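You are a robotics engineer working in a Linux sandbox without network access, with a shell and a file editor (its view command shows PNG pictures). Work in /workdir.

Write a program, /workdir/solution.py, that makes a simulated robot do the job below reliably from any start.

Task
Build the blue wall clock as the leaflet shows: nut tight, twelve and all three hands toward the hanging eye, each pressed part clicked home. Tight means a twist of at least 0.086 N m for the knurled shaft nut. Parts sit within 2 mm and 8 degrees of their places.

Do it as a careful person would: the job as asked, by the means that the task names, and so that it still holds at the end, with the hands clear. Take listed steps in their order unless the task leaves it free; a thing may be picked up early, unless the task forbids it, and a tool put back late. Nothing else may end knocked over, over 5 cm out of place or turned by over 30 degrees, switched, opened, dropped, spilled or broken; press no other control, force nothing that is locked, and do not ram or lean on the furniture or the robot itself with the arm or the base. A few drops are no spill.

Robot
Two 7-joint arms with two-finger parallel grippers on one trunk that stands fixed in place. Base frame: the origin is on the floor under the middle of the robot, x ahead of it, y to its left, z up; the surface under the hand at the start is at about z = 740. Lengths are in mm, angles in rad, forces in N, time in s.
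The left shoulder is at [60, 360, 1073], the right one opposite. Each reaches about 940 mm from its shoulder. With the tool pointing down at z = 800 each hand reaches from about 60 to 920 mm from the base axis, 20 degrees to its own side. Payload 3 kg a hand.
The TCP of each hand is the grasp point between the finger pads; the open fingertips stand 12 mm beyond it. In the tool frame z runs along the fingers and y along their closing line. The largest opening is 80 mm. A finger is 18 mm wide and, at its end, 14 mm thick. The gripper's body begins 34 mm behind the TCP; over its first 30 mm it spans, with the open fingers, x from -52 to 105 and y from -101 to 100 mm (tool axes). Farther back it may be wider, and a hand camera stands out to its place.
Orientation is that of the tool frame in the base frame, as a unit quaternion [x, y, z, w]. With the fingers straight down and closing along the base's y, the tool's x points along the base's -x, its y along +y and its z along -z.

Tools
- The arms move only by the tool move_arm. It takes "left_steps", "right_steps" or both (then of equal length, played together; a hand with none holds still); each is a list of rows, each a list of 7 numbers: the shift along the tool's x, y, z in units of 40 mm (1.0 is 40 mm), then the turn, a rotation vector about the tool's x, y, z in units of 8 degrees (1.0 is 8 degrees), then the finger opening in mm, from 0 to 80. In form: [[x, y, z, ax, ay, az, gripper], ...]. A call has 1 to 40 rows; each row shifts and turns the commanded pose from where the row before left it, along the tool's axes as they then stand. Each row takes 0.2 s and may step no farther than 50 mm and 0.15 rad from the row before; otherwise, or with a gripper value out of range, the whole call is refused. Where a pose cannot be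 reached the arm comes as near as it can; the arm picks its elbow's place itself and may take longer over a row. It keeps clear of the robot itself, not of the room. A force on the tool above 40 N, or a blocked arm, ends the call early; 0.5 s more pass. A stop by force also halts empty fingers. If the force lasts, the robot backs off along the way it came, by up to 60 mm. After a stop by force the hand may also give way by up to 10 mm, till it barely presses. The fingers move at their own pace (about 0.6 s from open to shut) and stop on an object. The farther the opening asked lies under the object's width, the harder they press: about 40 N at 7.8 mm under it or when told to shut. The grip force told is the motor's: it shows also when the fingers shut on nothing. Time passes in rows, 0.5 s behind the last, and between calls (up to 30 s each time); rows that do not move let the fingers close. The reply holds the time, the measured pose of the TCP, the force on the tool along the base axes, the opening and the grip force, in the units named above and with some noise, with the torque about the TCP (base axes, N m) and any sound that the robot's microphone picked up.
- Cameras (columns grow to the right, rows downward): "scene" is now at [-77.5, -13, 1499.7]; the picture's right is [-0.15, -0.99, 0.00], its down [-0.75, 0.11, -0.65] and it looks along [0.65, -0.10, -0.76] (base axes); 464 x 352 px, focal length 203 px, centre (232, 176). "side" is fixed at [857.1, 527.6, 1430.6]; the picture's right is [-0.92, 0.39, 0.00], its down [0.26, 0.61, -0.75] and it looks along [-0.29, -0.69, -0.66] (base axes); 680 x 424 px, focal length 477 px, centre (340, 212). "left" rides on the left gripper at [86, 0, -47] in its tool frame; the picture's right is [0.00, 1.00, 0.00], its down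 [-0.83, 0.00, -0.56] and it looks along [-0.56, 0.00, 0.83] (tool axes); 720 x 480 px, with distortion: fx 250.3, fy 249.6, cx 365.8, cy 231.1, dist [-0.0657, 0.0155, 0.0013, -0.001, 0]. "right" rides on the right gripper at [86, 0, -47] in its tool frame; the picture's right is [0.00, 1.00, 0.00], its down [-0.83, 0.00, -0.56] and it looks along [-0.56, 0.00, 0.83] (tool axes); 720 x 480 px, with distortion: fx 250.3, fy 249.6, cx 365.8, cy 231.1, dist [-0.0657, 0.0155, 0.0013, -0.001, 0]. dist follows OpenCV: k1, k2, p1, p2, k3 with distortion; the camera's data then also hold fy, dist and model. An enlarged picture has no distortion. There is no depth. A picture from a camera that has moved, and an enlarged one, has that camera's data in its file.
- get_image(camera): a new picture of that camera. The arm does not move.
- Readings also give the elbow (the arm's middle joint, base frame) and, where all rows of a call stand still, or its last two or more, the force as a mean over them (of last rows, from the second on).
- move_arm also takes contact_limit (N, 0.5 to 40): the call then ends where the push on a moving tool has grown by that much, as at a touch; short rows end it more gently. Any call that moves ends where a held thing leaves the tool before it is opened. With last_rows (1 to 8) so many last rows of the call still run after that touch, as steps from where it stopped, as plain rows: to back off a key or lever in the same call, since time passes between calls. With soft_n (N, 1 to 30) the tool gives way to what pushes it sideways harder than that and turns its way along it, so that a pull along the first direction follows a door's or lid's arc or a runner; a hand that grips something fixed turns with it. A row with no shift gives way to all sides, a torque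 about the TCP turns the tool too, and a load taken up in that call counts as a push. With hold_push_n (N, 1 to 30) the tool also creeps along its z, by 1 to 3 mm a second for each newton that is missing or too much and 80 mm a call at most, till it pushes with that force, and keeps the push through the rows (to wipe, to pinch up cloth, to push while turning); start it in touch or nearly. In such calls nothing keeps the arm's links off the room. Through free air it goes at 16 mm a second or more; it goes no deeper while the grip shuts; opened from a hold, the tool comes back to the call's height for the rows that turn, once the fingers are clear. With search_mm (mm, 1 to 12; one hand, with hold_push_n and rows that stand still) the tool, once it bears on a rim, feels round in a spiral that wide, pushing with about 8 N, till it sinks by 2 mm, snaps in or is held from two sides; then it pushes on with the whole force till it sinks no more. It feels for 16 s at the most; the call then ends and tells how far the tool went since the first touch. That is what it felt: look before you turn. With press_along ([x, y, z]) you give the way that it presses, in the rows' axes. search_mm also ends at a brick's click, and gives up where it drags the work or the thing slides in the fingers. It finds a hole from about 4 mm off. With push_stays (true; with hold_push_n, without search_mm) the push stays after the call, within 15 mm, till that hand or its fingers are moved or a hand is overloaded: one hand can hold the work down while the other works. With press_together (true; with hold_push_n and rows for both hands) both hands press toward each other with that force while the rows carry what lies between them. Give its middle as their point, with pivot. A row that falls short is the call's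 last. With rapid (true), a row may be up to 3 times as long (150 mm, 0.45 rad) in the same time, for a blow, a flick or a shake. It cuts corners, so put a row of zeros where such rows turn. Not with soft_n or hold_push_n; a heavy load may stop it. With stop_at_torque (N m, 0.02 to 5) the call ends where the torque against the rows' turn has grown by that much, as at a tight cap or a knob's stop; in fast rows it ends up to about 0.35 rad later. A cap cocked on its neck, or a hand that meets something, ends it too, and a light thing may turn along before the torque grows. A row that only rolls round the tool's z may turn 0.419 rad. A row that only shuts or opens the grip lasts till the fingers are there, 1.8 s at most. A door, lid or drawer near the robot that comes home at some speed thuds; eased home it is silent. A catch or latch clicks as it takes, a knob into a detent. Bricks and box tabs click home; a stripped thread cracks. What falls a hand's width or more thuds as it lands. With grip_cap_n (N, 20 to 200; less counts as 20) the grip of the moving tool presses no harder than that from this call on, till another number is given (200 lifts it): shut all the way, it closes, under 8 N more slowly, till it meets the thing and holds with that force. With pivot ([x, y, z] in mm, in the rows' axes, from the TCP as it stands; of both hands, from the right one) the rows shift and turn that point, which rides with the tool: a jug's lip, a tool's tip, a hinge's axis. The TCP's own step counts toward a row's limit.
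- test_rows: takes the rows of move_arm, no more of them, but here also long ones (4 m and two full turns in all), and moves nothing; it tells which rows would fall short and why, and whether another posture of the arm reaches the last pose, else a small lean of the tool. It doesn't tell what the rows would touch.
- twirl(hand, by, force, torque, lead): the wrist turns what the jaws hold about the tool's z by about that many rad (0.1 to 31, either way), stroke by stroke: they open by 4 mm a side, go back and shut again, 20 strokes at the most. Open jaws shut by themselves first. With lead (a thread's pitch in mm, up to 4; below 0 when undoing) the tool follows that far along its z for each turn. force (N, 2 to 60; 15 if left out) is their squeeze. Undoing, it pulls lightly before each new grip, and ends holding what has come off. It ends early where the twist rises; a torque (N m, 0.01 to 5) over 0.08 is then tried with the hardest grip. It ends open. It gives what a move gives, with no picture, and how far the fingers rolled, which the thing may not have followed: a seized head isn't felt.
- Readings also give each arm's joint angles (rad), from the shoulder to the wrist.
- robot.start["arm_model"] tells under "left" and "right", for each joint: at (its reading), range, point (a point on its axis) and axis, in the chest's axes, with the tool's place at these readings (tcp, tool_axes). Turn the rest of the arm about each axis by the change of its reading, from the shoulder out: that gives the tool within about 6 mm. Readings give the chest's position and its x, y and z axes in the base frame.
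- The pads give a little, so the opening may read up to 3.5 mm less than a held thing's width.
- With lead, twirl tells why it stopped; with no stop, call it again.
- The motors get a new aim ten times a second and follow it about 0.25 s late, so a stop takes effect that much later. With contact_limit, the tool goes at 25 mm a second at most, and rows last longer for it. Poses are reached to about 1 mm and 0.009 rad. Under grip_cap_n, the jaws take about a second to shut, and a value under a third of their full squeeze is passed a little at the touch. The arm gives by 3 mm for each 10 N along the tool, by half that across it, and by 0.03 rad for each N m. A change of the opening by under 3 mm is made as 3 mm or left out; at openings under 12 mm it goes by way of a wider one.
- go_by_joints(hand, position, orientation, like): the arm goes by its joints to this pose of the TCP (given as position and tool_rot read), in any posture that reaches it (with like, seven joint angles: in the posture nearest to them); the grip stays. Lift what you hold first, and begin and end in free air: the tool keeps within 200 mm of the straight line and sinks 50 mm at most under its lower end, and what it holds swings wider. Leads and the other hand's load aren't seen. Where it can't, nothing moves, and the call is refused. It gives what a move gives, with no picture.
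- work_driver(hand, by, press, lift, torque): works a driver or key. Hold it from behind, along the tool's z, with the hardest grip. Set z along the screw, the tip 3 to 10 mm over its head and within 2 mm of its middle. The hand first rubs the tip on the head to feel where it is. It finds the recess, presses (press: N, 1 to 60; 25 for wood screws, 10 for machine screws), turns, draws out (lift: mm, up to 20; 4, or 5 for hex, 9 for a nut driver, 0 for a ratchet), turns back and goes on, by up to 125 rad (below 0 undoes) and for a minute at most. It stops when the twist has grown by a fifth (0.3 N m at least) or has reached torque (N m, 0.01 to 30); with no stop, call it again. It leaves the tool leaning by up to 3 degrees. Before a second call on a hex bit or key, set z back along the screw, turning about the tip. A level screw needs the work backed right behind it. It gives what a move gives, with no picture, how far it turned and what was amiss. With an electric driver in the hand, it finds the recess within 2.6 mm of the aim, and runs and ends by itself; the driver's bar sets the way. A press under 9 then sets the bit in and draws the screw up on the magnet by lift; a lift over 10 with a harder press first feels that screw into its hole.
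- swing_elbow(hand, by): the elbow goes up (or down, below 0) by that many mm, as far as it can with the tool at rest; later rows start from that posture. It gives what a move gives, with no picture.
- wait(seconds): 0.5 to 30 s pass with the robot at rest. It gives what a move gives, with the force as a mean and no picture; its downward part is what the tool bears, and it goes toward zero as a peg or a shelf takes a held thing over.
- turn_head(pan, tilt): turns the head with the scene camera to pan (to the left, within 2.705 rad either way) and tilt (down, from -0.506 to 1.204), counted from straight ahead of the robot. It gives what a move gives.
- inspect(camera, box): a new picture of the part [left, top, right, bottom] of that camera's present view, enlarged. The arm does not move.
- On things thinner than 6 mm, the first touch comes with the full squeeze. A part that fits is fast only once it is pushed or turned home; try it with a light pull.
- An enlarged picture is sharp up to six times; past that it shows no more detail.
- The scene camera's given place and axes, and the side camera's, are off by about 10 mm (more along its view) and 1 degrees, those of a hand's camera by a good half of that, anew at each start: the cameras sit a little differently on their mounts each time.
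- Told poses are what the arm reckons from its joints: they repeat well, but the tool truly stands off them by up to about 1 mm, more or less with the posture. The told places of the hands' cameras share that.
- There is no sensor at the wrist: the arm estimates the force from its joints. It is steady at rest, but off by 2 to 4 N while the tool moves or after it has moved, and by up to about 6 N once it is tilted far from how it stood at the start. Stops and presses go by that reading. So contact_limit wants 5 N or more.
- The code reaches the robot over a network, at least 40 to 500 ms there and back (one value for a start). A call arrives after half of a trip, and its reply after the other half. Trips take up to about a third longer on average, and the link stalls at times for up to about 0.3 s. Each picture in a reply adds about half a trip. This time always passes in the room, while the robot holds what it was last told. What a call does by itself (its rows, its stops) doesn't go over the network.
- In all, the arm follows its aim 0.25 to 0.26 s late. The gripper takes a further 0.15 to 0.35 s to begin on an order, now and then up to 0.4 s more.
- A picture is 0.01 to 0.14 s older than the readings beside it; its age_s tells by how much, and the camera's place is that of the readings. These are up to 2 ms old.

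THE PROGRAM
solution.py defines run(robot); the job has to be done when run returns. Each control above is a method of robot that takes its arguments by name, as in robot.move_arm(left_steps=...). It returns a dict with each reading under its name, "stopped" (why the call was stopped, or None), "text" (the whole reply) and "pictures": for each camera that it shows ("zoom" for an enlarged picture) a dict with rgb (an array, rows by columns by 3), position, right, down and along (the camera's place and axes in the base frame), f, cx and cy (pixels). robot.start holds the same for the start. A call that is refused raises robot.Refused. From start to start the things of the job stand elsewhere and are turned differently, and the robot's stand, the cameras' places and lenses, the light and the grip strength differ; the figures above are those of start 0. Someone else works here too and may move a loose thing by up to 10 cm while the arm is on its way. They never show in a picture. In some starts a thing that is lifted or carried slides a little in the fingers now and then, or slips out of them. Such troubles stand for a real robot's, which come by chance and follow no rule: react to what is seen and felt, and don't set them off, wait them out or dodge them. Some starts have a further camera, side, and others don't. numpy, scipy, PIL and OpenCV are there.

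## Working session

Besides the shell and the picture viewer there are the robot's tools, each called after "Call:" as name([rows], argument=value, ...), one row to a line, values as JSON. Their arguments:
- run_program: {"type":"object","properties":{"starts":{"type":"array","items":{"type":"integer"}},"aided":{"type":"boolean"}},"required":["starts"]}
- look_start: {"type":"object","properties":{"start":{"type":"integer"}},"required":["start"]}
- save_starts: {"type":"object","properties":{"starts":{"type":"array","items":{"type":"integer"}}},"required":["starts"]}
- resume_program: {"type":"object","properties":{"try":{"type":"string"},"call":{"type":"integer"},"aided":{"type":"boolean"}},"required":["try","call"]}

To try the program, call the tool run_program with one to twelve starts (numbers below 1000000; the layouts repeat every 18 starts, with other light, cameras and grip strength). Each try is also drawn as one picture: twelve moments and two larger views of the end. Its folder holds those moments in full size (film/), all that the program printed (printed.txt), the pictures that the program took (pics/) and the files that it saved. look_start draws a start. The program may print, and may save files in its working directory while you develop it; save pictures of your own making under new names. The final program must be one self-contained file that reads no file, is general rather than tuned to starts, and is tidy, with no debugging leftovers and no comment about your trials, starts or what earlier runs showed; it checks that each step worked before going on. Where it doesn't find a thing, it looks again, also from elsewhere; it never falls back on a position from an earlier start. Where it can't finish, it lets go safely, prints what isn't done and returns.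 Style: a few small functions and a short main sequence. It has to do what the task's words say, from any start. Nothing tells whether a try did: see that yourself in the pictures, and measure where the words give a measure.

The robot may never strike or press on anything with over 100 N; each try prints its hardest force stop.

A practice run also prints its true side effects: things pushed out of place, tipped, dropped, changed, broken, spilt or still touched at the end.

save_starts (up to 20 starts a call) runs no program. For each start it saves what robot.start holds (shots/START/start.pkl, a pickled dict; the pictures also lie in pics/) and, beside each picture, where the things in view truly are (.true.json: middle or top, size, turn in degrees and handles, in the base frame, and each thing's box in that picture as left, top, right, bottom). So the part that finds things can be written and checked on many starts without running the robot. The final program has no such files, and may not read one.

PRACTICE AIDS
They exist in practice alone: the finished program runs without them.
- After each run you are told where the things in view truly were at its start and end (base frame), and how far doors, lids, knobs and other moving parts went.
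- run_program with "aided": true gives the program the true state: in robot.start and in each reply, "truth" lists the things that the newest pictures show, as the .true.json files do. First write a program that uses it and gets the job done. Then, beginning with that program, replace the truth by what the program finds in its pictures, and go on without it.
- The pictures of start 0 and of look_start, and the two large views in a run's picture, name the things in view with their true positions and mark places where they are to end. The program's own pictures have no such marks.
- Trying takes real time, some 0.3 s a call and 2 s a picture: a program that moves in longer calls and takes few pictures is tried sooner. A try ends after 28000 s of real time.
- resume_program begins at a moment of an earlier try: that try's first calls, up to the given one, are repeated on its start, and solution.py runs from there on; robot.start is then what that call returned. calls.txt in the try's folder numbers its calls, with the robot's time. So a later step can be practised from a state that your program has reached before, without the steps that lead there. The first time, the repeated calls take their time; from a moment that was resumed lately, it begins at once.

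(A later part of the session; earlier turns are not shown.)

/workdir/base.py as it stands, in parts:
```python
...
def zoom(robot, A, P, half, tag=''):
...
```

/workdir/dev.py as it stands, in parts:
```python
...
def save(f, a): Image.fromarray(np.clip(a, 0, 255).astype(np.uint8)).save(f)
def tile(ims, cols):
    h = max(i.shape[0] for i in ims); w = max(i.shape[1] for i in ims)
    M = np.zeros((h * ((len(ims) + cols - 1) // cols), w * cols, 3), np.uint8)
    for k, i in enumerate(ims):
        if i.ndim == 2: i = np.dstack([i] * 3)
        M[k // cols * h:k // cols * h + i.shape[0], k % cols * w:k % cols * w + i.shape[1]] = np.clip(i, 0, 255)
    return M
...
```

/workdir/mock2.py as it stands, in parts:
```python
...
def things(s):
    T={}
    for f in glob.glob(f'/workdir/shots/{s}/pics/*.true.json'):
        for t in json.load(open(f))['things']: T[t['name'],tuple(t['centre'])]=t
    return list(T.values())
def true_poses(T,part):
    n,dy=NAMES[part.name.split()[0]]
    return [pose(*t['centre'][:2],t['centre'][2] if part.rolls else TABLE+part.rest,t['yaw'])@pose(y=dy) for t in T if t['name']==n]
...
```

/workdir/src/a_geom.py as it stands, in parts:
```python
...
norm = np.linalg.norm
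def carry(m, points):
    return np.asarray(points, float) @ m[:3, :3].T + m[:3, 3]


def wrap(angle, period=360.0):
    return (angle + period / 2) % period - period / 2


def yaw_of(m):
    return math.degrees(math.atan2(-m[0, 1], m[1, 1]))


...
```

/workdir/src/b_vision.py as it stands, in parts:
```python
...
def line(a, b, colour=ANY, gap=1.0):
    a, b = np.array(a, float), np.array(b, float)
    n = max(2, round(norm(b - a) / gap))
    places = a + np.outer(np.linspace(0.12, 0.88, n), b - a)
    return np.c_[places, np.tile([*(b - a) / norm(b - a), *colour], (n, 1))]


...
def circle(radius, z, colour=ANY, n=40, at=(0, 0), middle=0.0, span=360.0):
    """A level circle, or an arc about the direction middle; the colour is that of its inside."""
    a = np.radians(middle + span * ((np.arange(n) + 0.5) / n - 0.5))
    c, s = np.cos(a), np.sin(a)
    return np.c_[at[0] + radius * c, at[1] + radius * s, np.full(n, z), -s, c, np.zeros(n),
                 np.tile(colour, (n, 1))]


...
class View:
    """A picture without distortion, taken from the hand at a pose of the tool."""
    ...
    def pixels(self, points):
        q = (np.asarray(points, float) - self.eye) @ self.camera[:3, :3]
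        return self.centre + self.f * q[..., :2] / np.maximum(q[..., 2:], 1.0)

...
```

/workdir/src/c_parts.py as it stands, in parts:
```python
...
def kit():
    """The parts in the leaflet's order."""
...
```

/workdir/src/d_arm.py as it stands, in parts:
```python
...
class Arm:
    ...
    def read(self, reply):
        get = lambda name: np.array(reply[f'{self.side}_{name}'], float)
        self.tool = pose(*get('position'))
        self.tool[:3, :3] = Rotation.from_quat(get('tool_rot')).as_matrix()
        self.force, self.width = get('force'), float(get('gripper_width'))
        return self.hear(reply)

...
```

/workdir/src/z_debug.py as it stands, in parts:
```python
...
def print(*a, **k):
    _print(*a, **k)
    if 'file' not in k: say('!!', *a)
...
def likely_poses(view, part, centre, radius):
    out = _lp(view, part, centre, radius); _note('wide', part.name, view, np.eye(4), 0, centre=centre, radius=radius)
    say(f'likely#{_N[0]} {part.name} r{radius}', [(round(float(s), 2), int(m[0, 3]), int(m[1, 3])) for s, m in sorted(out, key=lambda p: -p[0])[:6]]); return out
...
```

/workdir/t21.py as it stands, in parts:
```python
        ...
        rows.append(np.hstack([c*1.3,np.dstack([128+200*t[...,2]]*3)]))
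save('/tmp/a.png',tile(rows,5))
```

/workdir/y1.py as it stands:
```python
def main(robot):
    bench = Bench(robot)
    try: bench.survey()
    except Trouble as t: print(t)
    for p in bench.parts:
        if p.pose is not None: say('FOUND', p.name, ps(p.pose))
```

Call:
run_program(starts=[36,37,42,43,44,46,51,53])

```text
start 36: the program ran to its end; ended at 96 s after 80 calls; force stops 0; side effects: none; picture: runs/015_start36/film.png
truly, at the start (base frame, mm): wooden clock case middle [750.0, -16.0, 751.0], turned -106.0 degrees; rubber shaft washer middle [560.0, 171.0, 760.0], turned -90.0 degrees; blue dial pan middle [715.0, 158.0, 760.0], turned -83.0 degrees; brass shaft washer middle [561.0, 116.0, 760.0], turned -90.0 degrees; quartz clock movement middle [579.0, -30.0, 759.0], turned 17.0 degrees; clock battery middle [458.0, 83.0, 747.0], turned -90.0 degrees; knurled shaft nut middle [561.0, 61.0, 762.0], turned -90.0 degrees; hour stud middle [554.0, -120.0, 761.0], turned -79.0 degrees; hour stud middle [510.0, -129.0, 761.0], turned -79.0 degrees; hour stud middle [562.0, -164.0, 761.0], turned -79.0 degrees; hour stud middle [519.0, -172.0, 761.0], turned -79.0 degrees; short clock hand middle [544.0, -221.0, 760.0], turned -79.0 degrees; long clock hand middle [563.0, -274.0, 760.0], turned -79.0 degrees; sweep hand middle [571.0, -328.0, 761.0], turned -79.0 degrees; glazed clock bezel middle [724.0, -310.0, 747.0], turned -89.0 degrees; hands board middle [554.0, -235.0, 750.0], turned -79.0 degrees
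truly, at the end (base frame, mm): wooden clock case middle [750.0, -16.0, 751.0], turned -106.0 degrees; rubber shaft washer middle [560.0, 171.0, 760.0], turned -90.0 degrees; blue dial pan middle [715.0, 158.0, 760.0], turned -83.0 degrees; brass shaft washer middle [561.0, 116.0, 760.0], turned -90.0 degrees; quartz clock movement middle [579.0, -30.0, 759.0], turned 17.0 degrees; clock battery middle [458.0, 83.0, 747.0], turned -90.0 degrees; knurled shaft nut middle [561.0, 61.0, 762.0], turned -90.0 degrees; hour stud middle [554.0, -120.0, 761.0], turned -79.0 degrees; hour stud middle [510.0, -129.0, 761.0], turned -79.0 degrees; hour stud middle [562.0, -164.0, 761.0], turned -79.0 degrees; hour stud middle [519.0, -172.0, 761.0], turned -79.0 degrees; short clock hand middle [544.0, -221.0, 760.0], turned -79.0 degrees; long clock hand middle [563.0, -274.0, 760.0], turned -79.0 degrees; sweep hand middle [571.0, -328.0, 761.0], turned -79.0 degrees; glazed clock bezel middle [724.0, -310.0, 747.0], turned -89.0 degrees; hands board middle [554.0, -235.0, 750.0], turned -79.0 degrees

start 37: the program ran to its end; ended at 122 s after 108 calls; force stops 0; side effects: none; picture: runs/015_start37/film.png
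truly, at the start (base frame, mm): wooden clock case middle [644.0, 10.0, 751.0], turned -83.0 degrees; rubber shaft washer middle [464.0, 222.0, 760.0], turned -88.0 degrees; blue dial pan middle [636.0, 198.0, 760.0], turned -78.0 degrees; brass shaft washer middle [466.0, 167.0, 760.0], turned -88.0 degrees; quartz clock movement middle [478.0, 29.0, 759.0], turned -87.0 degrees; clock battery middle [416.0, 348.0, 754.0], turned 90.0 degrees; knurled shaft nut middle [468.0, 112.0, 762.0], turned -88.0 degrees; hour stud middle [498.0, -48.0, 761.0], turned -95.0 degrees; hour stud middle [454.0, -44.0, 761.0], turned -95.0 degrees; hour stud middle [494.0, -92.0, 761.0], turned -95.0 degrees; hour stud middle [450.0, -88.0, 761.0], turned -95.0 degrees; short clock hand middle [460.0, -142.0, 760.0], turned -95.0 degrees; long clock hand middle [464.0, -198.0, 760.0], turned -95.0 degrees; sweep hand middle [456.0, -252.0, 761.0], turned -95.0 degrees; glazed clock bezel middle [649.0, -227.0, 747.0], turned 120.0 degrees; washer board middle [464.0, 212.0, 750.0], turned -88.0 degrees
truly, at the end (base frame, mm): wooden clock case middle [644.0, 10.0, 751.0], turned -83.0 degrees; rubber shaft washer middle [464.0, 222.0, 760.0], turned -88.0 degrees; blue dial pan middle [636.0, 198.0, 760.0], turned -78.0 degrees; brass shaft washer middle [466.0, 167.0, 760.0], turned -88.0 degrees; quartz clock movement middle [478.0, 29.0, 759.0], turned -87.0 degrees; clock battery middle [416.0, 348.0, 754.0], turned 90.0 degrees; knurled shaft nut middle [468.0, 112.0, 762.0], turned -88.0 degrees; hour stud middle [498.0, -48.0, 761.0], turned -95.0 degrees; hour stud middle [454.0, -44.0, 761.0], turned -95.0 degrees; hour stud middle [494.0, -92.0, 761.0], turned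 -95.0 degrees; hour stud middle [450.0, -88.0, 761.0], turned -95.0 degrees; short clock hand middle [460.0, -142.0, 760.0], turned -95.0 degrees; long clock hand middle [464.0, -198.0, 760.0], turned -95.0 degrees; sweep hand middle [456.0, -252.0, 761.0], turned -95.0 degrees; glazed clock bezel middle [649.0, -227.0, 747.0], turned 120.0 degrees; hands board middle [466.0, -158.0, 750.0], turned -95.0 degrees

start 42: the program ran to its end; ended at 70 s after 72 calls; force stops 0; side effects: none; picture: runs/015_start42/film.png
truly, at the start (base frame, mm): wooden clock case middle [743.0, 89.0, 751.0], turned -74.0 degrees; rubber shaft washer middle [549.0, 394.0, 760.0], turned -91.0 degrees; blue dial pan middle [766.0, 329.0, 760.0], turned -105.0 degrees; brass shaft washer middle [548.0, 339.0, 760.0], turned -91.0 degrees; quartz clock movement middle [585.0, 120.0, 759.0], turned -81.0 degrees; clock battery middle [598.0, 397.0, 756.0], turned 13.0 degrees; knurled shaft nut middle [547.0, 284.0, 762.0], turned -91.0 degrees; hour stud middle [544.0, 15.0, 761.0], turned -88.0 degrees; hour stud middle [500.0, 13.0, 761.0], turned -88.0 degrees; hour stud middle [545.0, -29.0, 761.0], turned -88.0 degrees; hour stud middle [501.0, -31.0, 761.0], turned -88.0 degrees; short clock hand middle [518.0, -83.0, 760.0], turned -88.0 degrees; long clock hand middle [529.0, -137.0, 760.0], turned -88.0 degrees; sweep hand middle [528.0, -193.0, 761.0], turned -88.0 degrees; glazed clock bezel middle [733.0, -154.0, 747.0], turned 128.0 degrees; damaged dark wheel middle [620.0, -370.0, 787.0], turned -90.0 degrees
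truly, at the end (base frame, mm): wooden clock case middle [743.0, 89.0, 751.0], turned -74.0 degrees; rubber shaft washer middle [549.0, 394.0, 760.0], turned -91.0 degrees; blue dial pan middle [766.0, 329.0, 760.0], turned -105.0 degrees; brass shaft washer middle [548.0, 339.0, 760.0], turned -91.0 degrees; quartz clock movement middle [585.0, 120.0, 759.0], turned -81.0 degrees; clock battery middle [598.0, 397.0, 756.0], turned 13.0 degrees; knurled shaft nut middle [547.0, 284.0, 762.0], turned -91.0 degrees; hour stud middle [544.0, 15.0, 761.0], turned -88.0 degrees; hour stud middle [500.0, 13.0, 761.0], turned -88.0 degrees; hour stud middle [545.0, -29.0, 761.0], turned -88.0 degrees; hour stud middle [501.0, -31.0, 761.0], turned -88.0 degrees; short clock hand middle [518.0, -83.0, 760.0], turned -88.0 degrees; long clock hand middle [529.0, -137.0, 760.0], turned -88.0 degrees; sweep hand middle [528.0, -193.0, 761.0], turned -88.0 degrees; glazed clock bezel middle [733.0, -154.0, 747.0], turned 128.0 degrees; hands board middle [526.0, -98.0, 750.0], turned -88.0 degrees

start 43: the program ran to its end; ended at 91 s after 84 calls; force stops 0; side effects: none; picture: runs/015_start43/film.png
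truly, at the start (base frame, mm): wooden clock case middle [596.0, 42.0, 751.0], turned -104.0 degrees; rubber shaft washer middle [407.0, 245.0, 760.0], turned -90.0 degrees; blue dial pan middle [585.0, 228.0, 760.0], turned -77.0 degrees; brass shaft washer middle [407.0, 190.0, 760.0], turned -90.0 degrees; quartz clock movement middle [404.0, 46.0, 759.0], turned -144.0 degrees; clock battery middle [323.0, 342.0, 747.0], turned 23.0 degrees; knurled shaft nut middle [407.0, 135.0, 762.0], turned -90.0 degrees; hour stud middle [412.0, -42.0, 761.0], turned -86.0 degrees; hour stud middle [369.0, -45.0, 761.0], turned -86.0 degrees; hour stud middle [416.0, -85.0, 761.0], turned -86.0 degrees; hour stud middle [372.0, -88.0, 761.0], turned -86.0 degrees; short clock hand middle [390.0, -140.0, 760.0], turned -86.0 degrees; long clock hand middle [403.0, -195.0, 760.0], turned -86.0 degrees; sweep hand middle [403.0, -250.0, 761.0], turned -86.0 degrees; glazed clock bezel middle [631.0, -214.0, 747.0], turned -174.0 degrees; dial rest middle [585.0, 228.0, 746.0], turned -77.0 degrees
truly, at the end (base frame, mm): wooden clock case middle [596.0, 42.0, 751.0], turned -104.0 degrees; rubber shaft washer middle [407.0, 245.0, 760.0], turned -90.0 degrees; blue dial pan middle [585.0, 228.0, 760.0], turned -77.0 degrees; brass shaft washer middle [407.0, 190.0, 760.0], turned -90.0 degrees; quartz clock movement middle [404.0, 46.0, 759.0], turned -144.0 degrees; clock battery middle [323.0, 342.0, 747.0], turned 23.0 degrees; knurled shaft nut middle [407.0, 135.0, 762.0], turned -90.0 degrees; hour stud middle [412.0, -42.0, 761.0], turned -86.0 degrees; hour stud middle [369.0, -45.0, 761.0], turned -86.0 degrees; hour stud middle [416.0, -85.0, 761.0], turned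 -86.0 degrees; hour stud middle [372.0, -88.0, 761.0], turned -86.0 degrees; short clock hand middle [390.0, -140.0, 760.0], turned -86.0 degrees; long clock hand middle [403.0, -195.0, 760.0], turned -86.0 degrees; sweep hand middle [403.0, -250.0, 761.0], turned -86.0 degrees; glazed clock bezel middle [631.0, -214.0, 747.0], turned -174.0 degrees; hands board middle [398.0, -155.0, 750.0], turned -86.0 degrees

start 44: the program ran to its end; ended at 82 s after 83 calls; force stops 0; side effects: none; picture: runs/015_start44/film.png
truly, at the start (base frame, mm): wooden clock case middle [672.0, 117.0, 751.0], turned 148.0 degrees; rubber shaft washer middle [445.0, 401.0, 760.0], turned -100.0 degrees; blue dial pan middle [653.0, 354.0, 760.0], turned -120.0 degrees; brass shaft washer middle [436.0, 347.0, 760.0], turned -100.0 degrees; quartz clock movement middle [432.0, 201.0, 759.0], turned -76.0 degrees; clock battery middle [385.0, 504.0, 747.0], turned -161.0 degrees; knurled shaft nut middle [426.0, 292.0, 762.0], turned -100.0 degrees; hour stud middle [489.0, 110.0, 761.0], turned -95.0 degrees; hour stud middle [445.0, 114.0, 761.0], turned -95.0 degrees; hour stud middle [485.0, 66.0, 761.0], turned -95.0 degrees; hour stud middle [442.0, 70.0, 761.0], turned -95.0 degrees; short clock hand middle [451.0, 16.0, 760.0], turned -95.0 degrees; long clock hand middle [455.0, -39.0, 760.0], turned -95.0 degrees; sweep hand middle [447.0, -94.0, 761.0], turned -95.0 degrees; glazed clock bezel middle [739.0, -110.0, 747.0], turned 156.0 degrees; damaged dark wheel middle [520.0, -320.0, 787.0], turned -90.0 degrees
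truly, at the end (base frame, mm): wooden clock case middle [672.0, 117.0, 751.0], turned 148.0 degrees; rubber shaft washer middle [445.0, 401.0, 760.0], turned -100.0 degrees; blue dial pan middle [653.0, 354.0, 760.0], turned -120.0 degrees; brass shaft washer middle [436.0, 347.0, 760.0], turned -100.0 degrees; quartz clock movement middle [432.0, 201.0, 759.0], turned -76.0 degrees; clock battery middle [385.0, 504.0, 747.0], turned -161.0 degrees; knurled shaft nut middle [426.0, 292.0, 762.0], turned -100.0 degrees; hour stud middle [489.0, 110.0, 761.0], turned -95.0 degrees; hour stud middle [445.0, 114.0, 761.0], turned -95.0 degrees; hour stud middle [485.0, 66.0, 761.0], turned -95.0 degrees; hour stud middle [442.0, 70.0, 761.0], turned -95.0 degrees; short clock hand middle [451.0, 16.0, 760.0], turned -95.0 degrees; long clock hand middle [455.0, -39.0, 760.0], turned -95.0 degrees; sweep hand middle [447.0, -94.0, 761.0], turned -95.0 degrees; glazed clock bezel middle [739.0, -110.0, 747.0], turned 156.0 degrees; hands board middle [457.0, 0.0, 750.0], turned -95.0 degrees

start 46: the program ran to its end; ended at 66 s after 79 calls; force stops 0; side effects: none; picture: runs/015_start46/film.png
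truly, at the start (base frame, mm): wooden clock case middle [799.0, 24.0, 751.0], turned -91.0 degrees; rubber shaft washer middle [606.0, 294.0, 760.0], turned -105.0 degrees; blue dial pan middle [804.0, 201.0, 760.0], turned -119.0 degrees; brass shaft washer middle [592.0, 241.0, 760.0], turned -105.0 degrees; quartz clock movement middle [637.0, -2.0, 759.0], turned 165.0 degrees; clock battery middle [553.0, 271.0, 756.0], turned -83.0 degrees; knurled shaft nut middle [577.0, 188.0, 762.0], turned -105.0 degrees; hour stud middle [590.0, -81.0, 761.0], turned -91.0 degrees; hour stud middle [546.0, -80.0, 761.0], turned -91.0 degrees; hour stud middle [590.0, -125.0, 761.0], turned -91.0 degrees; hour stud middle [546.0, -124.0, 761.0], turned -91.0 degrees; short clock hand middle [560.0, -177.0, 760.0], turned -91.0 degrees; long clock hand middle [568.0, -233.0, 760.0], turned -91.0 degrees; sweep hand middle [563.0, -288.0, 761.0], turned -91.0 degrees; glazed clock bezel middle [792.0, -224.0, 747.0], turned -46.0 degrees; washer board middle [604.0, 285.0, 750.0], turned -105.0 degrees
truly, at the end (base frame, mm): wooden clock case middle [799.0, 24.0, 751.0], turned -91.0 degrees; rubber shaft washer middle [606.0, 294.0, 760.0], turned -105.0 degrees; blue dial pan middle [804.0, 201.0, 760.0], turned -119.0 degrees; brass shaft washer middle [592.0, 241.0, 760.0], turned -105.0 degrees; quartz clock movement middle [637.0, -2.0, 759.0], turned 165.0 degrees; clock battery middle [553.0, 271.0, 756.0], turned -83.0 degrees; knurled shaft nut middle [577.0, 188.0, 762.0], turned -105.0 degrees; hour stud middle [590.0, -81.0, 761.0], turned -91.0 degrees; hour stud middle [546.0, -80.0, 761.0], turned -91.0 degrees; hour stud middle [590.0, -125.0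, 761.0], turned -91.0 degrees; hour stud middle [546.0, -124.0, 761.0], turned -91.0 degrees; short clock hand middle [560.0, -177.0, 760.0], turned -91.0 degrees; long clock hand middle [568.0, -233.0, 760.0], turned -91.0 degrees; sweep hand middle [563.0, -288.0, 761.0], turned -91.0 degrees; glazed clock bezel middle [792.0, -224.0, 747.0], turned -46.0 degrees; hands board middle [567.0, -193.0, 750.0], turned -91.0 degrees

start 51: the program ran to its end; ended at 89 s after 114 calls; force stops 0; side effects: none; picture: runs/015_start51/film.png
truly, at the start (base frame, mm): wooden clock case middle [639.0, -44.0, 751.0], turned -88.0 degrees; rubber shaft washer middle [458.0, 231.0, 760.0], turned -91.0 degrees; blue dial pan middle [605.0, 178.0, 760.0], turned -83.0 degrees; brass shaft washer middle [457.0, 176.0, 760.0], turned -91.0 degrees; quartz clock movement middle [430.0, -7.0, 759.0], turned -138.0 degrees; clock battery middle [559.0, 321.0, 747.0], turned 39.0 degrees; knurled shaft nut middle [456.0, 121.0, 762.0], turned -91.0 degrees; hour stud middle [469.0, -115.0, 761.0], turned -82.0 degrees; hour stud middle [426.0, -121.0, 761.0], turned -82.0 degrees; hour stud middle [475.0, -158.0, 761.0], turned -82.0 degrees; hour stud middle [432.0, -165.0, 761.0], turned -82.0 degrees; short clock hand middle [454.0, -215.0, 760.0], turned -82.0 degrees; long clock hand middle [470.0, -268.0, 760.0], turned -82.0 degrees; sweep hand middle [475.0, -323.0, 761.0], turned -82.0 degrees; glazed clock bezel middle [730.0, -269.0, 747.0], turned 84.0 degrees; hands board middle [463.0, -229.0, 750.0], turned -82.0 degrees
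truly, at the end (base frame, mm): wooden clock case middle [639.0, -44.0, 751.0], turned -88.0 degrees; rubber shaft washer middle [458.0, 231.0, 760.0], turned -91.0 degrees; blue dial pan middle [605.0, 178.0, 760.0], turned -83.0 degrees; brass shaft washer middle [457.0, 176.0, 760.0], turned -91.0 degrees; quartz clock movement middle [430.0, -7.0, 759.0], turned -138.0 degrees; clock battery middle [559.0, 321.0, 747.0], turned 39.0 degrees; knurled shaft nut middle [456.0, 121.0, 762.0], turned -91.0 degrees; hour stud middle [469.0, -115.0, 761.0], turned -82.0 degrees; hour stud middle [426.0, -121.0, 761.0], turned -82.0 degrees; hour stud middle [475.0, -158.0, 761.0], turned -82.0 degrees; hour stud middle [432.0, -165.0, 761.0], turned -82.0 degrees; short clock hand middle [454.0, -215.0, 760.0], turned -82.0 degrees; long clock hand middle [470.0, -268.0, 760.0], turned -82.0 degrees; sweep hand middle [475.0, -323.0, 761.0], turned -82.0 degrees; glazed clock bezel middle [730.0, -269.0, 747.0], turned 84.0 degrees; hands board middle [463.0, -229.0, 750.0], turned -82.0 degrees

start 53: the program ran to its end; ended at 72 s after 82 calls; force stops 0; side effects: none; picture: runs/015_start53/film.png
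truly, at the start (base frame, mm): wooden clock case middle [741.0, 109.0, 751.0], turned -89.0 degrees; rubber shaft washer middle [543.0, 352.0, 760.0], turned -98.0 degrees; blue dial pan middle [725.0, 304.0, 760.0], turned -99.0 degrees; brass shaft washer middle [535.0, 298.0, 760.0], turned -98.0 degrees; quartz clock movement middle [562.0, 145.0, 759.0], turned 38.0 degrees; clock battery middle [482.0, 390.0, 753.0], turned -10.0 degrees; knurled shaft nut middle [528.0, 243.0, 762.0], turned -98.0 degrees; hour stud middle [597.0, 52.0, 761.0], turned -87.0 degrees; hour stud middle [553.0, 50.0, 761.0], turned -87.0 degrees; hour stud middle [599.0, 8.0, 761.0], turned -87.0 degrees; hour stud middle [555.0, 6.0, 761.0], turned -87.0 degrees; short clock hand middle [573.0, -46.0, 760.0], turned -87.0 degrees; long clock hand middle [585.0, -101.0, 760.0], turned -87.0 degrees; sweep hand middle [584.0, -156.0, 761.0], turned -87.0 degrees; glazed clock bezel middle [758.0, -148.0, 747.0], turned -169.0 degrees; washer board middle [541.0, 342.0, 750.0], turned -98.0 degrees
truly, at the end (base frame, mm): wooden clock case middle [741.0, 109.0, 751.0], turned -89.0 degrees; rubber shaft washer middle [543.0, 352.0, 760.0], turned -98.0 degrees; blue dial pan middle [725.0, 304.0, 760.0], turned -99.0 degrees; brass shaft washer middle [535.0, 298.0, 760.0], turned -98.0 degrees; quartz clock movement middle [562.0, 145.0, 759.0], turned 38.0 degrees; clock battery middle [482.0, 390.0, 753.0], turned -10.0 degrees; knurled shaft nut middle [528.0, 243.0, 762.0], turned -98.0 degrees; hour stud middle [597.0, 52.0, 761.0], turned -87.0 degrees; hour stud middle [553.0, 50.0, 761.0], turned -87.0 degrees; hour stud middle [599.0, 8.0, 761.0], turned -87.0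 degrees; hour stud middle [555.0, 6.0, 761.0], turned -87.0 degrees; short clock hand middle [573.0, -46.0, 760.0], turned -87.0 degrees; long clock hand middle [585.0, -101.0, 760.0], turned -87.0 degrees; sweep hand middle [584.0, -156.0, 761.0], turned -87.0 degrees; glazed clock bezel middle [758.0, -148.0, 747.0], turned -169.0 degrees; hands board middle [581.0, -61.0, 750.0], turned -87.0 degrees
```

```bash
cd /workdir
cat > sv.py <<'E'
from mock2 import *
import collections
P={p.name:p for p in kit()}
def load(run): return pickle.load(open(f'/workdir/runs/{run}/seen.pkl','rb'))
def vw(run,e):
    rgb=np.array(Image.open(f"/workdir/runs/{run}/pics/{e['call']:03d}_zoom.png").convert('RGB'))
    return View(dict(rgb=rgb,f=e['f'],cx=e['cx'],cy=e['cy']),e['tool'],e['mount'],e['opening'])
def err(T,e,m=None):
    m=e['m'] if m is None else m; p=P[e['name']]; t=min(true_poses(T,p),key=lambda t:norm((t-m)[:2,3]))
    return norm((t-m)[:2,3]), abs(wrap(math.degrees(math.atan2(m[1,0],m[0,0]))-yaw_of(t),p.period or 1e-3))
if __name__=='__main__':
    R=collections.defaultdict(lambda:([],[]))
    for d in sorted(glob.glob(f'runs/{sys.argv[1]}_start*')):
        run=d.split('/')[1]; s=int(run.split('start')[1]); T=things(s%18)
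        for e in load(run):
            if e['kind']=='seek':
                dd,a=err(T,e); R[e['name'].split()[0]][int(dd>8 or a>8)].append(f"{s}#{e['call']}:{e['agree']:.2f}({dd:.0f},{a:.0f})")
    for n,(g,b) in R.items(): print(n,'GOOD',*g); print('     BAD',*b)
E
python3 sv.py 015; grep -h '^cal\|!!' runs/015*/log.txt
```

```text
case GOOD 36#22:0.89(1,0) 37#22:0.86(1,0) 42#22:0.77(1,0) 43#23:0.81(1,0) 44#22:0.82(1,1) 46#24:0.90(2,0) 51#22:0.86(2,0) 53#22:0.90(1,0)
     BAD 46#22:0.21(27,0)
dial GOOD 36#27:0.98(1,0) 37#26:0.99(2,0) 42#26:0.96(1,0) 43#27:1.00(1,1) 44#26:0.98(1,0) 46#28:0.97(0,0) 51#26:0.99(0,0) 53#26:0.99(1,0)
     BAD 36#25:0.11(29,180)
rubber GOOD 36#31:1.00(1,0) 37#30:0.93(2,0) 42#30:1.00(2,0) 43#31:0.95(0,0) 44#30:0.97(1,0) 46#32:1.00(1,0) 51#30:0.98(2,0) 53#30:1.00(1,0)
     BAD
brass GOOD 36#34:0.93(0,0) 37#33:0.88(1,0) 42#33:1.00(2,0) 43#35:1.00(2,0) 44#34:0.90(1,0) 46#35:0.95(0,0) 51#33:0.95(1,0) 53#33:0.93(1,0)
     BAD 43#34:0.50(56,0) 44#33:0.38(51,0)
nut GOOD 36#37:1.00(1,0) 37#36:1.00(2,0) 42#36:1.00(2,0) 43#38:1.00(1,0) 44#37:1.00(1,0) 46#38:1.00(0,0) 51#36:1.00(2,0) 53#36:1.00(1,0)
     BAD
battery GOOD 36#40:0.85(2,1) 37#40:0.92(1,0) 42#39:0.85(4,2) 43#42:0.63(1,1) 44#41:0.65(3,0) 46#41:0.86(2,1) 51#40:0.87(4,0) 53#40:0.85(3,1)
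     BAD
movement GOOD 36#47:0.88(1,0) 37#75:0.97(1,0) 42#43:0.92(1,1) 43#47:0.84(2,0) 44#45:0.93(2,0) 46#50:0.81(1,0) 51#68:0.90(1,0) 53#47:0.86(0,0)
     BAD 36#43:0.18(24,85) 36#44:0.19(28,72) 36#45:0.17(28,179) 37#43:0.12(361,177) 37#44:0.08(395,177) 37#45:0.12(351,177) 37#47:0.14(418,3) 37#48:0.20(399,3) 37#49:0.14(587,141) 37#52:0.14(539,9) 37#53:0.17(502,3) 37#54:0.14(460,9) 37#56:0.06(442,59) 37#57:0.14(660,56) 37#58:0.15(121,42) 37#61:0.14(487,164) 37#62:0.16(445,177) 37#63:0.07(472,110) 37#65:0.25(480,3) 37#66:0.25(685,177) 37#67:0.26(692,1) 37#70:0.08(298,164) 37#71:0.05(265,169) 37#72:0.12(253,171) 37#74:0.16(411,4) 43#45:0.08(356,15) 46#44:0.08(367,52) 46#45:0.05(387,65) 46#46:0.08(321,52) 46#48:0.14(308,68) 46#49:0.14(323,93) 51#44:0.22(480,68) 51#45:0.23(669,46) 51#46:0.18(442,15) 51#49:0.10(350,132) 51#50:0.07(377,124) 51#51:0.06(364,126) 51#53:0.32(633,103) 51#54:0.25(661,13) 51#55:0.21(607,2) 51#58:0.14(566,115) 51#59:0.15(635,90) 51#60:0.15(653,144) 51#62:0.20(733,49) 51#63:0.19(727,132) 51#64:0.17(670,41) 51#67:0.14(17,112) 53#43:0.12(325,52) 53#44:0.14(293,39) 53#45:0.06(348,168)
bezel GOOD 36#51:0.64(0,0) 37#79:0.68(1,0) 42#47:0.72(2,0) 43#60:0.69(3,0) 44#58:0.73(4,0) 46#54:0.82(2,0) 51#81:0.70(3,1) 53#51:0.81(1,1)
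     BAD
long GOOD 36#60:0.93(1,0) 37#86:0.97(1,0) 42#54:0.93(2,0) 43#66:0.95(1,0) 44#65:0.89(1,0) 46#61:0.97(1,0) 51#94:0.93(0,0) 53#61:1.00(0,0)
     BAD 36#54:0.19(264,11) 36#55:0.24(262,133) 36#56:0.22(282,60) 37#82:0.26(316,91) 37#83:0.24(283,27) 37#84:0.24(322,93) 42#50:0.23(252,37) 42#51:0.12(289,143) 42#52:0.22(271,38) 43#63:0.19(347,18) 43#64:0.22(387,172) 44#61:0.38(402,95) 44#62:0.27(395,10) 44#63:0.14(443,169) 46#57:0.19(314,147) 46#58:0.18(236,36) 46#59:0.19(276,147) 51#84:0.22(429,14) 51#85:0.18(350,14) 51#86:0.26(402,168) 51#90:0.23(219,42) 51#91:0.27(43,177) 51#92:0.15(269,139) 53#54:0.11(259,85) 53#55:0.26(294,85) 53#56:0.26(296,92) 53#58:0.18(265,38)
sweep GOOD 36#65:0.67(2,0) 37#91:0.50(4,0) 37#93:0.97(2,0) 42#57:0.92(0,0) 43#69:0.98(0,0) 44#68:1.00(1,0) 46#64:0.75(1,0) 51#99:0.86(3,0) 53#64:0.45(3,1) 53#67:0.94(1,0)
     BAD 36#63:0.39(13,1) 36#64:0.27(47,179) 37#89:0.27(28,179) 37#90:0.30(41,179) 51#97:0.42(13,1) 51#98:0.30(47,179) 53#65:0.28(42,178)
short GOOD 36#68:0.97(1,0) 37#96:1.00(2,0) 42#60:0.95(1,1) 43#72:0.98(1,0) 44#71:0.98(1,0) 46#67:1.00(2,0) 51#102:0.98(1,0) 53#70:0.98(1,0)
     BAD
stud GOOD 36#71:0.98(0,0) 36#74:1.00(1,0) 36#77:0.98(1,0) 36#80:0.98(1,0) 37#99:1.00(1,0) 37#102:0.98(1,0) 37#105:0.93(1,0) 37#108:0.90(1,0) 42#63:0.95(2,0) 42#66:0.97(1,0) 42#69:0.95(2,0) 42#72:0.83(1,0) 43#75:0.97(0,0) 43#78:0.97(2,0) 43#81:0.98(1,0) 43#84:0.97(1,0) 44#74:0.98(1,0) 44#77:0.98(1,0) 44#80:0.92(1,0) 44#83:1.00(0,0) 46#70:1.00(0,0) 46#73:0.92(1,0) 46#76:0.95(1,0) 46#79:0.92(0,0) 51#105:0.97(0,0) 51#108:0.98(0,0) 51#111:0.93(1,0) 51#114:0.98(0,0) 53#73:0.97(1,0) 53#76:0.93(1,0) 53#79:0.97(1,0) 53#82:0.97(0,0)
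     BAD
cal right True [5.80 1.15 -1.52 | -0.6 -0.0 -0.3]
cal left True [-0.20 0.85 3.10 | 0.0 -0.7 0.4]
cal right True [1.86 -3.68 -6.10 | 0.7 -0.1 -0.3]
cal left True [-1.21 -1.89 -1.18 | -0.4 -0.3 0.3]
cal right True [-1.50 -3.49 4.38 | -0.1 0.1 -0.4]
cal left True [3.49 5.26 -8.82 | -0.1 -0.4 -0.3]
cal right True [-1.15 0.09 -5.72 | 0.0 -0.4 -0.0]
cal left True [5.53 2.36 8.28 | -0.2 0.2 -0.1]
cal right True [-0.23 0.46 0.70 | 0.2 0.6 -0.2]
cal left True [-1.90 -1.14 8.14 | 0.2 -0.5 0.0]
cal right True [0.71 2.59 10.96 | 0.1 0.2 -0.5]
cal left True [0.66 1.60 17.84 | 0.2 -0.5 0.5]
cal right True [-1.94 -0.75 3.91 | -0.2 -0.3 -0.5]
cal left True [3.74 1.26 -1.88 | 0.3 -0.1 0.2]
cal right True [-0.65 -0.88 -0.54 | 0.1 0.2 -0.1]
cal left True [-0.49 3.48 14.68 | -0.1 0.2 0.3]
```

```bash
cd /workdir && cat > t22.py <<'E'
from sv import *
ims=[]
for run,calls in (('015_start36',(42,62)),('015_start37',(42,88)),('015_start51',(66,96))):
    S=load(run); T=things(int(run[9:])%18)
    for c in calls:
        e=[e for e in S if e['kind']=='wide' and e['call']==c][0]; v=vw(run,e); p=P[e['name']]
        im=v.rgb.astype(np.uint8).copy()
        for sc,m in likely_poses(v,p,e['centre'],e['radius']):
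            a,b=v.pixels(carry(m,[(0,0,p.top),(0,30,p.top)])).astype(int); cv2.circle(im,tuple(a),3,(0,255,0),1); cv2.line(im,tuple(a),tuple(b),(0,255,0)); cv2.putText(im,'%.2f'%sc,tuple(a+5),0,.4,(255,255,0))
        ims.append(im)
save('/tmp/a.png',tile(ims,2))
E
grep -h 'likely.*\(movement\|sweep\)' runs/015_start{36,37,51}/log.txt | cut -c1-150; python3 t22.py
```

```text
likely#42 movement r130 [(0.25, 580, -16), (0.23, 587, -3), (0.23, 558, -21), (0.16, 336, 134), (0.16, 336, 150), (0.15, 587, 71)]
likely#46 movement r330 [(0.27, 580, -33), (0.16, 517, -242), (0.15, 724, -206), (0.15, 540, -245), (0.14, 543, -207), (0.14, 742, 402)]
likely#62 sweep hand r130 [(0.31, 539, -332), (0.31, 594, -322), (0.3, 556, -329), (0.27, 577, -325)]
likely#42 movement r130 [(0.16, 294, 345), (0.16, 294, 379), (0.14, 295, 325), (0.14, 285, 305), (0.14, 297, 302), (0.14, 294, 439)]
likely#46 movement r330 [(0.18, 685, 70), (0.17, 203, 28), (0.17, 218, 558), (0.17, 203, 84), (0.17, 203, 340), (0.16, 455, 33)]
likely#51 movement r130 [(0.15, 182, 476), (0.15, 156, 462), (0.14, 182, 436), (0.13, 182, 384)]
likely#55 movement r330 [(0.22, 613, 669), (0.19, 594, 43), (0.18, 583, 70), (0.17, 99, 583), (0.17, 163, 336), (0.16, 609, 637)]
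likely#60 movement r130 [(0.17, 295, 581), (0.17, 295, 490), (0.17, 295, 541), (0.17, 295, 561), (0.16, 295, 516), (0.16, 295, 444)]
likely#64 movement r330 [(0.34, 598, 709), (0.33, 553, 710), (0.32, 617, 896), (0.26, 575, 727), (0.23, 203, 419), (0.23, 574, 692)]
likely#69 movement r130 [(0.22, 470, 29), (0.17, 450, 36), (0.17, 295, 191), (0.17, 295, 208), (0.17, 295, 225), (0.17, 295, 174)]
likely#73 movement r330 [(0.23, 470, 29), (0.19, 202, 341), (0.17, 691, -137), (0.17, 203, -125), (0.16, 488, 3), (0.16, 203, -104)]
likely#88 sweep hand r130 [(0.3, 462, -253), (0.29, 477, -255), (0.28, 425, -251)]
likely#92 sweep hand r330 [(0.45, 435, -252), (0.41, 470, -253)]
likely#42 movement r130 [(0.14, 622, 188), (0.14, 634, 196)]
likely#43 movement r330 [(0.2, 764, 577), (0.18, 827, 598), (0.18, 767, 547), (0.18, 828, 261), (0.18, 822, 207), (0.17, 830, 186)]
likely#48 movement r130 [(0.14, 305, 329), (0.13, 301, 412), (0.13, 305, 361), (0.13, 305, 344)]
likely#52 movement r330 [(0.22, 676, 574), (0.17, 691, 603), (0.16, 677, 28), (0.15, 739, 519), (0.15, 736, 640), (0.15, 616, -8)]
likely#57 movement r130 [(0.14, 685, 593), (0.13, 685, 606), (0.13, 655, 511), (0.13, 678, 574)]
likely#61 movement r330 [(0.31, 596, 710), (0.28, 549, 712), (0.22, 822, 577), (0.2, 572, 728), (0.2, 858, 728), (0.2, 764, 572)]
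likely#66 movement r130 [(0.22, 442, -6), (0.22, 428, -4), (0.19, 626, -29), (0.19, 614, -29), (0.17, 593, 223), (0.14, 599, 210)]
likely#96 sweep hand r130 [(0.32, 443, -328), (0.31, 495, -319), (0.3, 461, -325)]Traceback (most recent call last):
  File "/workdir/t22.py", line 6, in <module>
    e=[e for e in S if e['kind']=='wide' and e['call']==c][0]; v=vw(run,e); p=P[e['name']]
                                                                 ~~^^^^^^^
  File "/workdir/sv.py", line 6, in vw
    rgb=np.array(Image.open(f"/workdir/runs/{run}/pics/{e['call']:03d}_zoom.png").convert('RGB'))
                 ~~~~~~~~~~^^^^^^^^^^^^^^^^^^^^^^^^^^^^^^^^^^^^^^^^^^^^^^^^^^^^^^
    fp = builtins.open(filename, "rb")
FileNotFoundError: [Errno 2] No such file or directory: '/workdir/runs/015_start36/pics/042_zoom.png'
```

View /tmp/a.png

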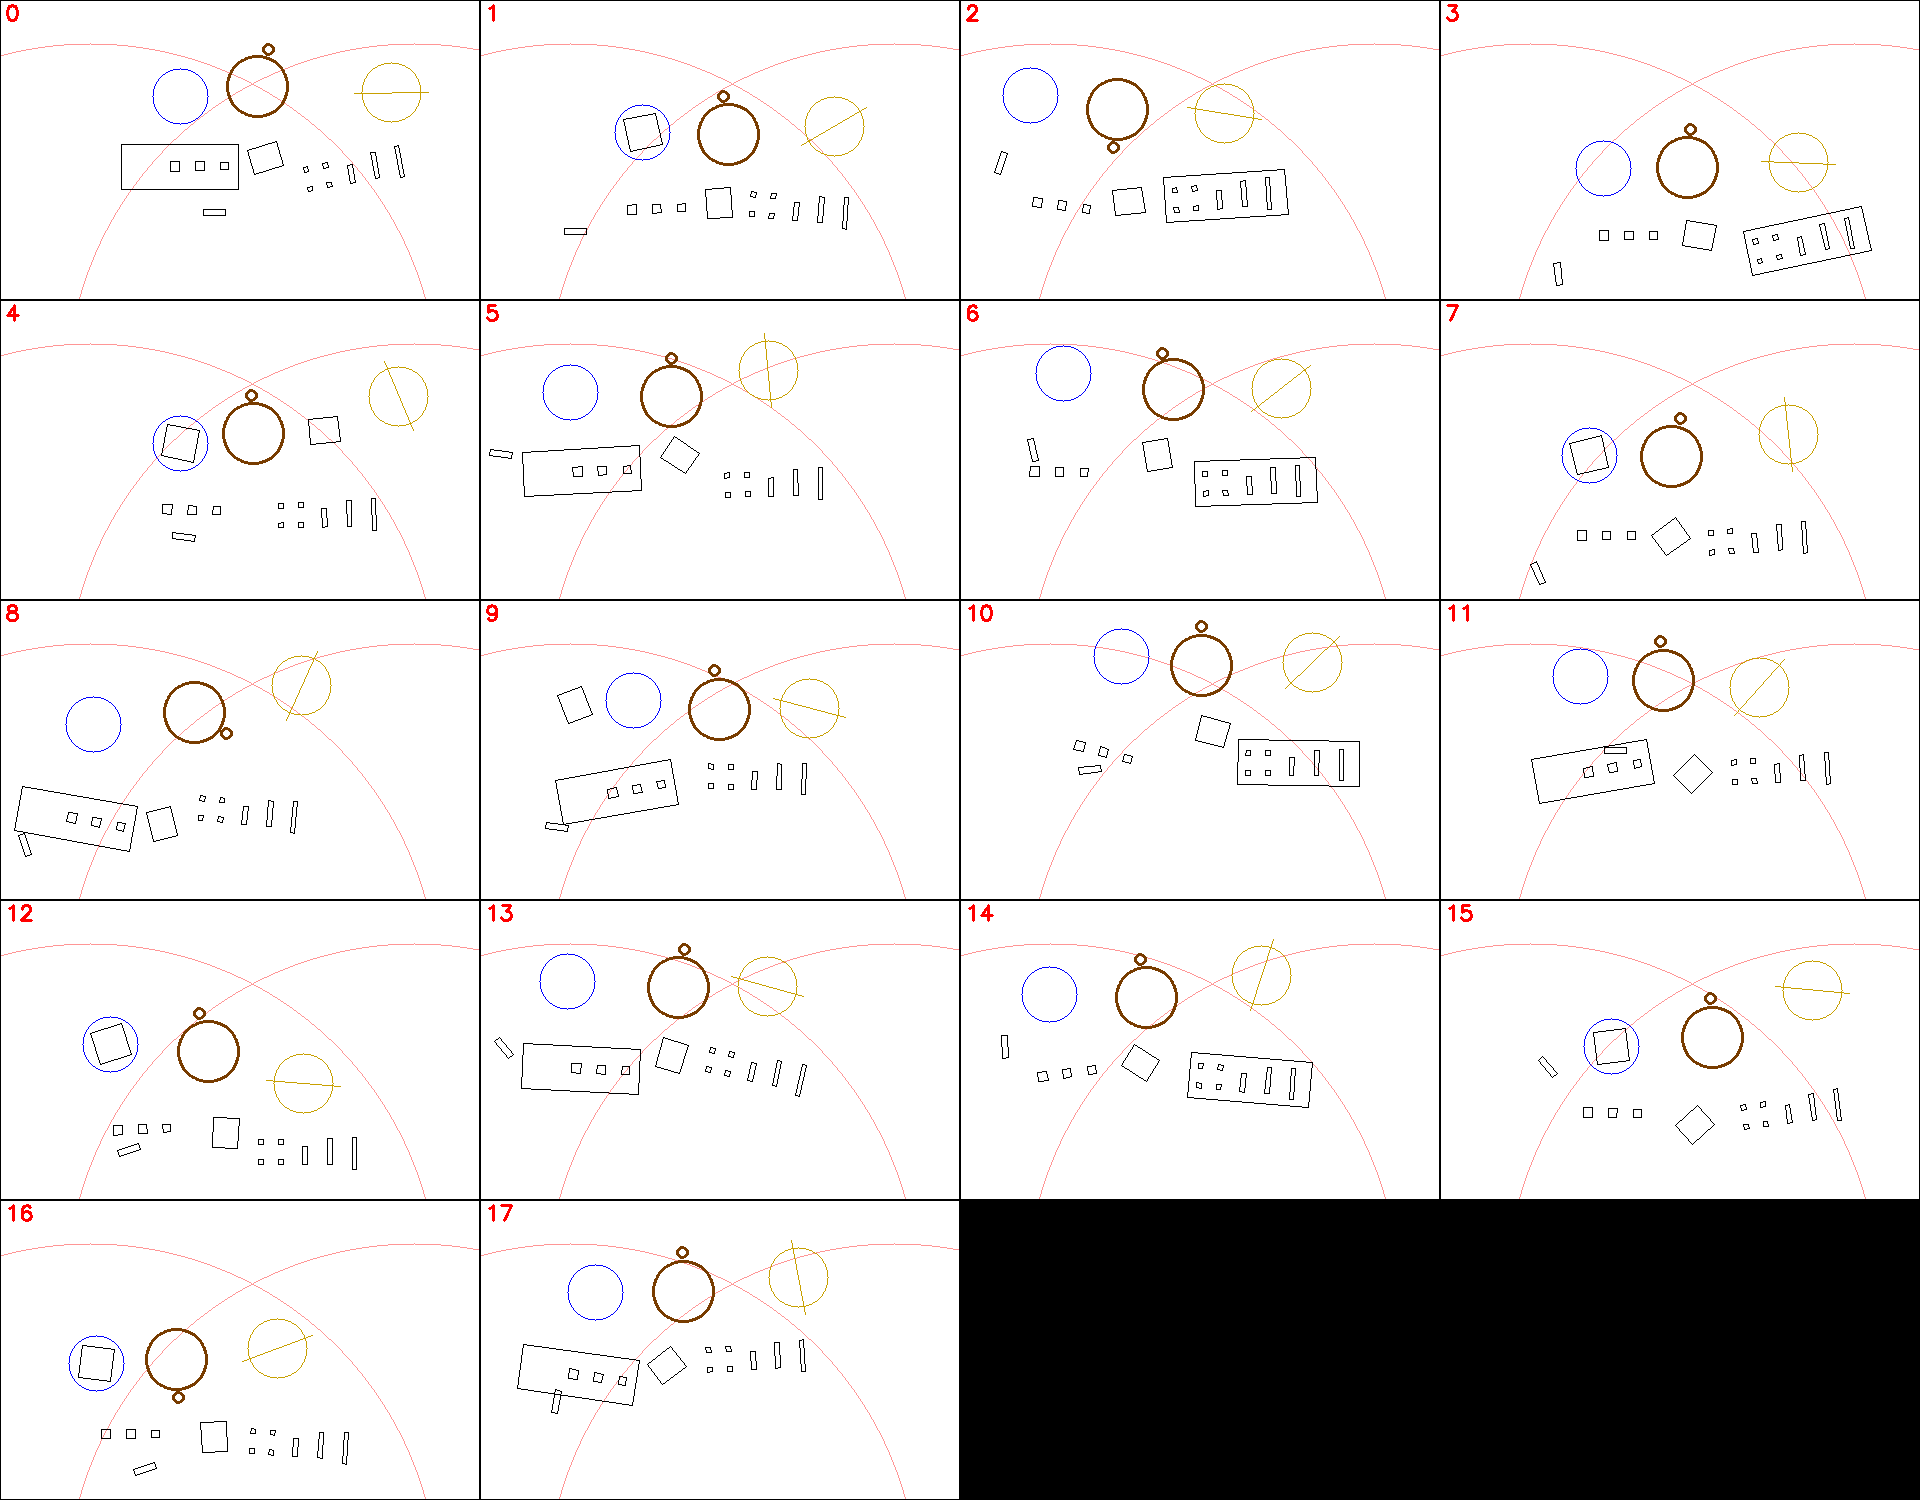

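```bash
cd /workdir && ls runs/015_start36/pics | tr '\n' ' ' | cut -c1-900; grep -c inspect runs/015_start36/calls.txt; grep inspect runs/015_start36/calls.txt | head -12 | tr '\n' ';'
```

```text
000_left.json 000_left.png 000_right.json 000_right.png 000_scene.json 000_scene.png 000_side.json 000_side.png 003_zoom.json 003_zoom.png 007_zoom.json 007_zoom.png 010_zoom.json 010_zoom.png 014_zoom.json 014_zoom.png 018_zoom.json 018_zoom.png 021_zoom.json 021_zoom.png 026_zoom.json 026_zoom.png 027_zoom.json 027_zoom.png 029_zoom.json 029_zoom.png 030_zoom.json 030_zoom.png 032_zoom.json 032_zoom.png 033_zoom.json 033_zoom.png 036_zoom.json 036_zoom.png 037_zoom.json 037_zoom.png 038_zoom.json 038_zoom.png 040_zoom.json 040_zoom.png 041_zoom.json 041_zoom.png 044_zoom.json 044_zoom.png 045_zoom.json 045_zoom.png 048_zoom.json 048_zoom.png 049_zoom.json 049_zoom.png 051_zoom.json 051_zoom.png 052_zoom.json 052_zoom.png 054_zoom.json 054_zoom.png 055_zoom.json 055_zoom.png 056_zoom.json 056_zoom.png 057_zoom.json 057_zoom.png 060_zoom.json 060_zoom.png 061_zoom.json 061_zoom.png 062_z
51
3 3.4 s inspect;6 7.1 s inspect;9 11.0 s inspect;12 15.0 s inspect;15 18.7 s inspect;18 22.6 s inspect;21 28.4 s inspect;22 29.1 s inspect;24 32.6 s inspect;25 33.2 s inspect;26 34.6 s inspect;27 35.4 s inspect;
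```

```bash
cd /workdir && ls runs/015_start36/pics/*zoom.png | wc -l; python3 - <<'E'
s=open('/workdir/sv.py').read()
s=s.replace('''    rgb=np.array(Image.open(f"/workdir/runs/{run}/pics/{e['call']:03d}_zoom.png").convert('RGB'))
''','''    d=f'/workdir/runs/{run}'
    if run not in _F: _F[run]=[(f,json.load(open(f[:-3]+'json'))) for f in sorted(glob.glob(d+'/pics/*zoom.png'),key=lambda f:int(f.split('/')[-1].split('_')[0]))]
    calls=[int(l.split()[0]) for l in open(d+'/calls.txt') if 'inspect' in l]; k=len(_F[run])-len(calls)+calls.index(e['call'])
    f=min((abs(i-k),f) for i,(f,j) in enumerate(_F[run]) if abs(j['f']-e['f'])+abs(j['cx']-e['cx'])+abs(j['cy']-e['cy'])<.2)[1]
    rgb=np.array(Image.open(f).convert('RGB'))
''').replace('def vw(','_F={}\ndef vw(')
open('/workdir/sv.py','w').write(s)
E
python3 t22.py && echo saved
```

```text
51
saved
```

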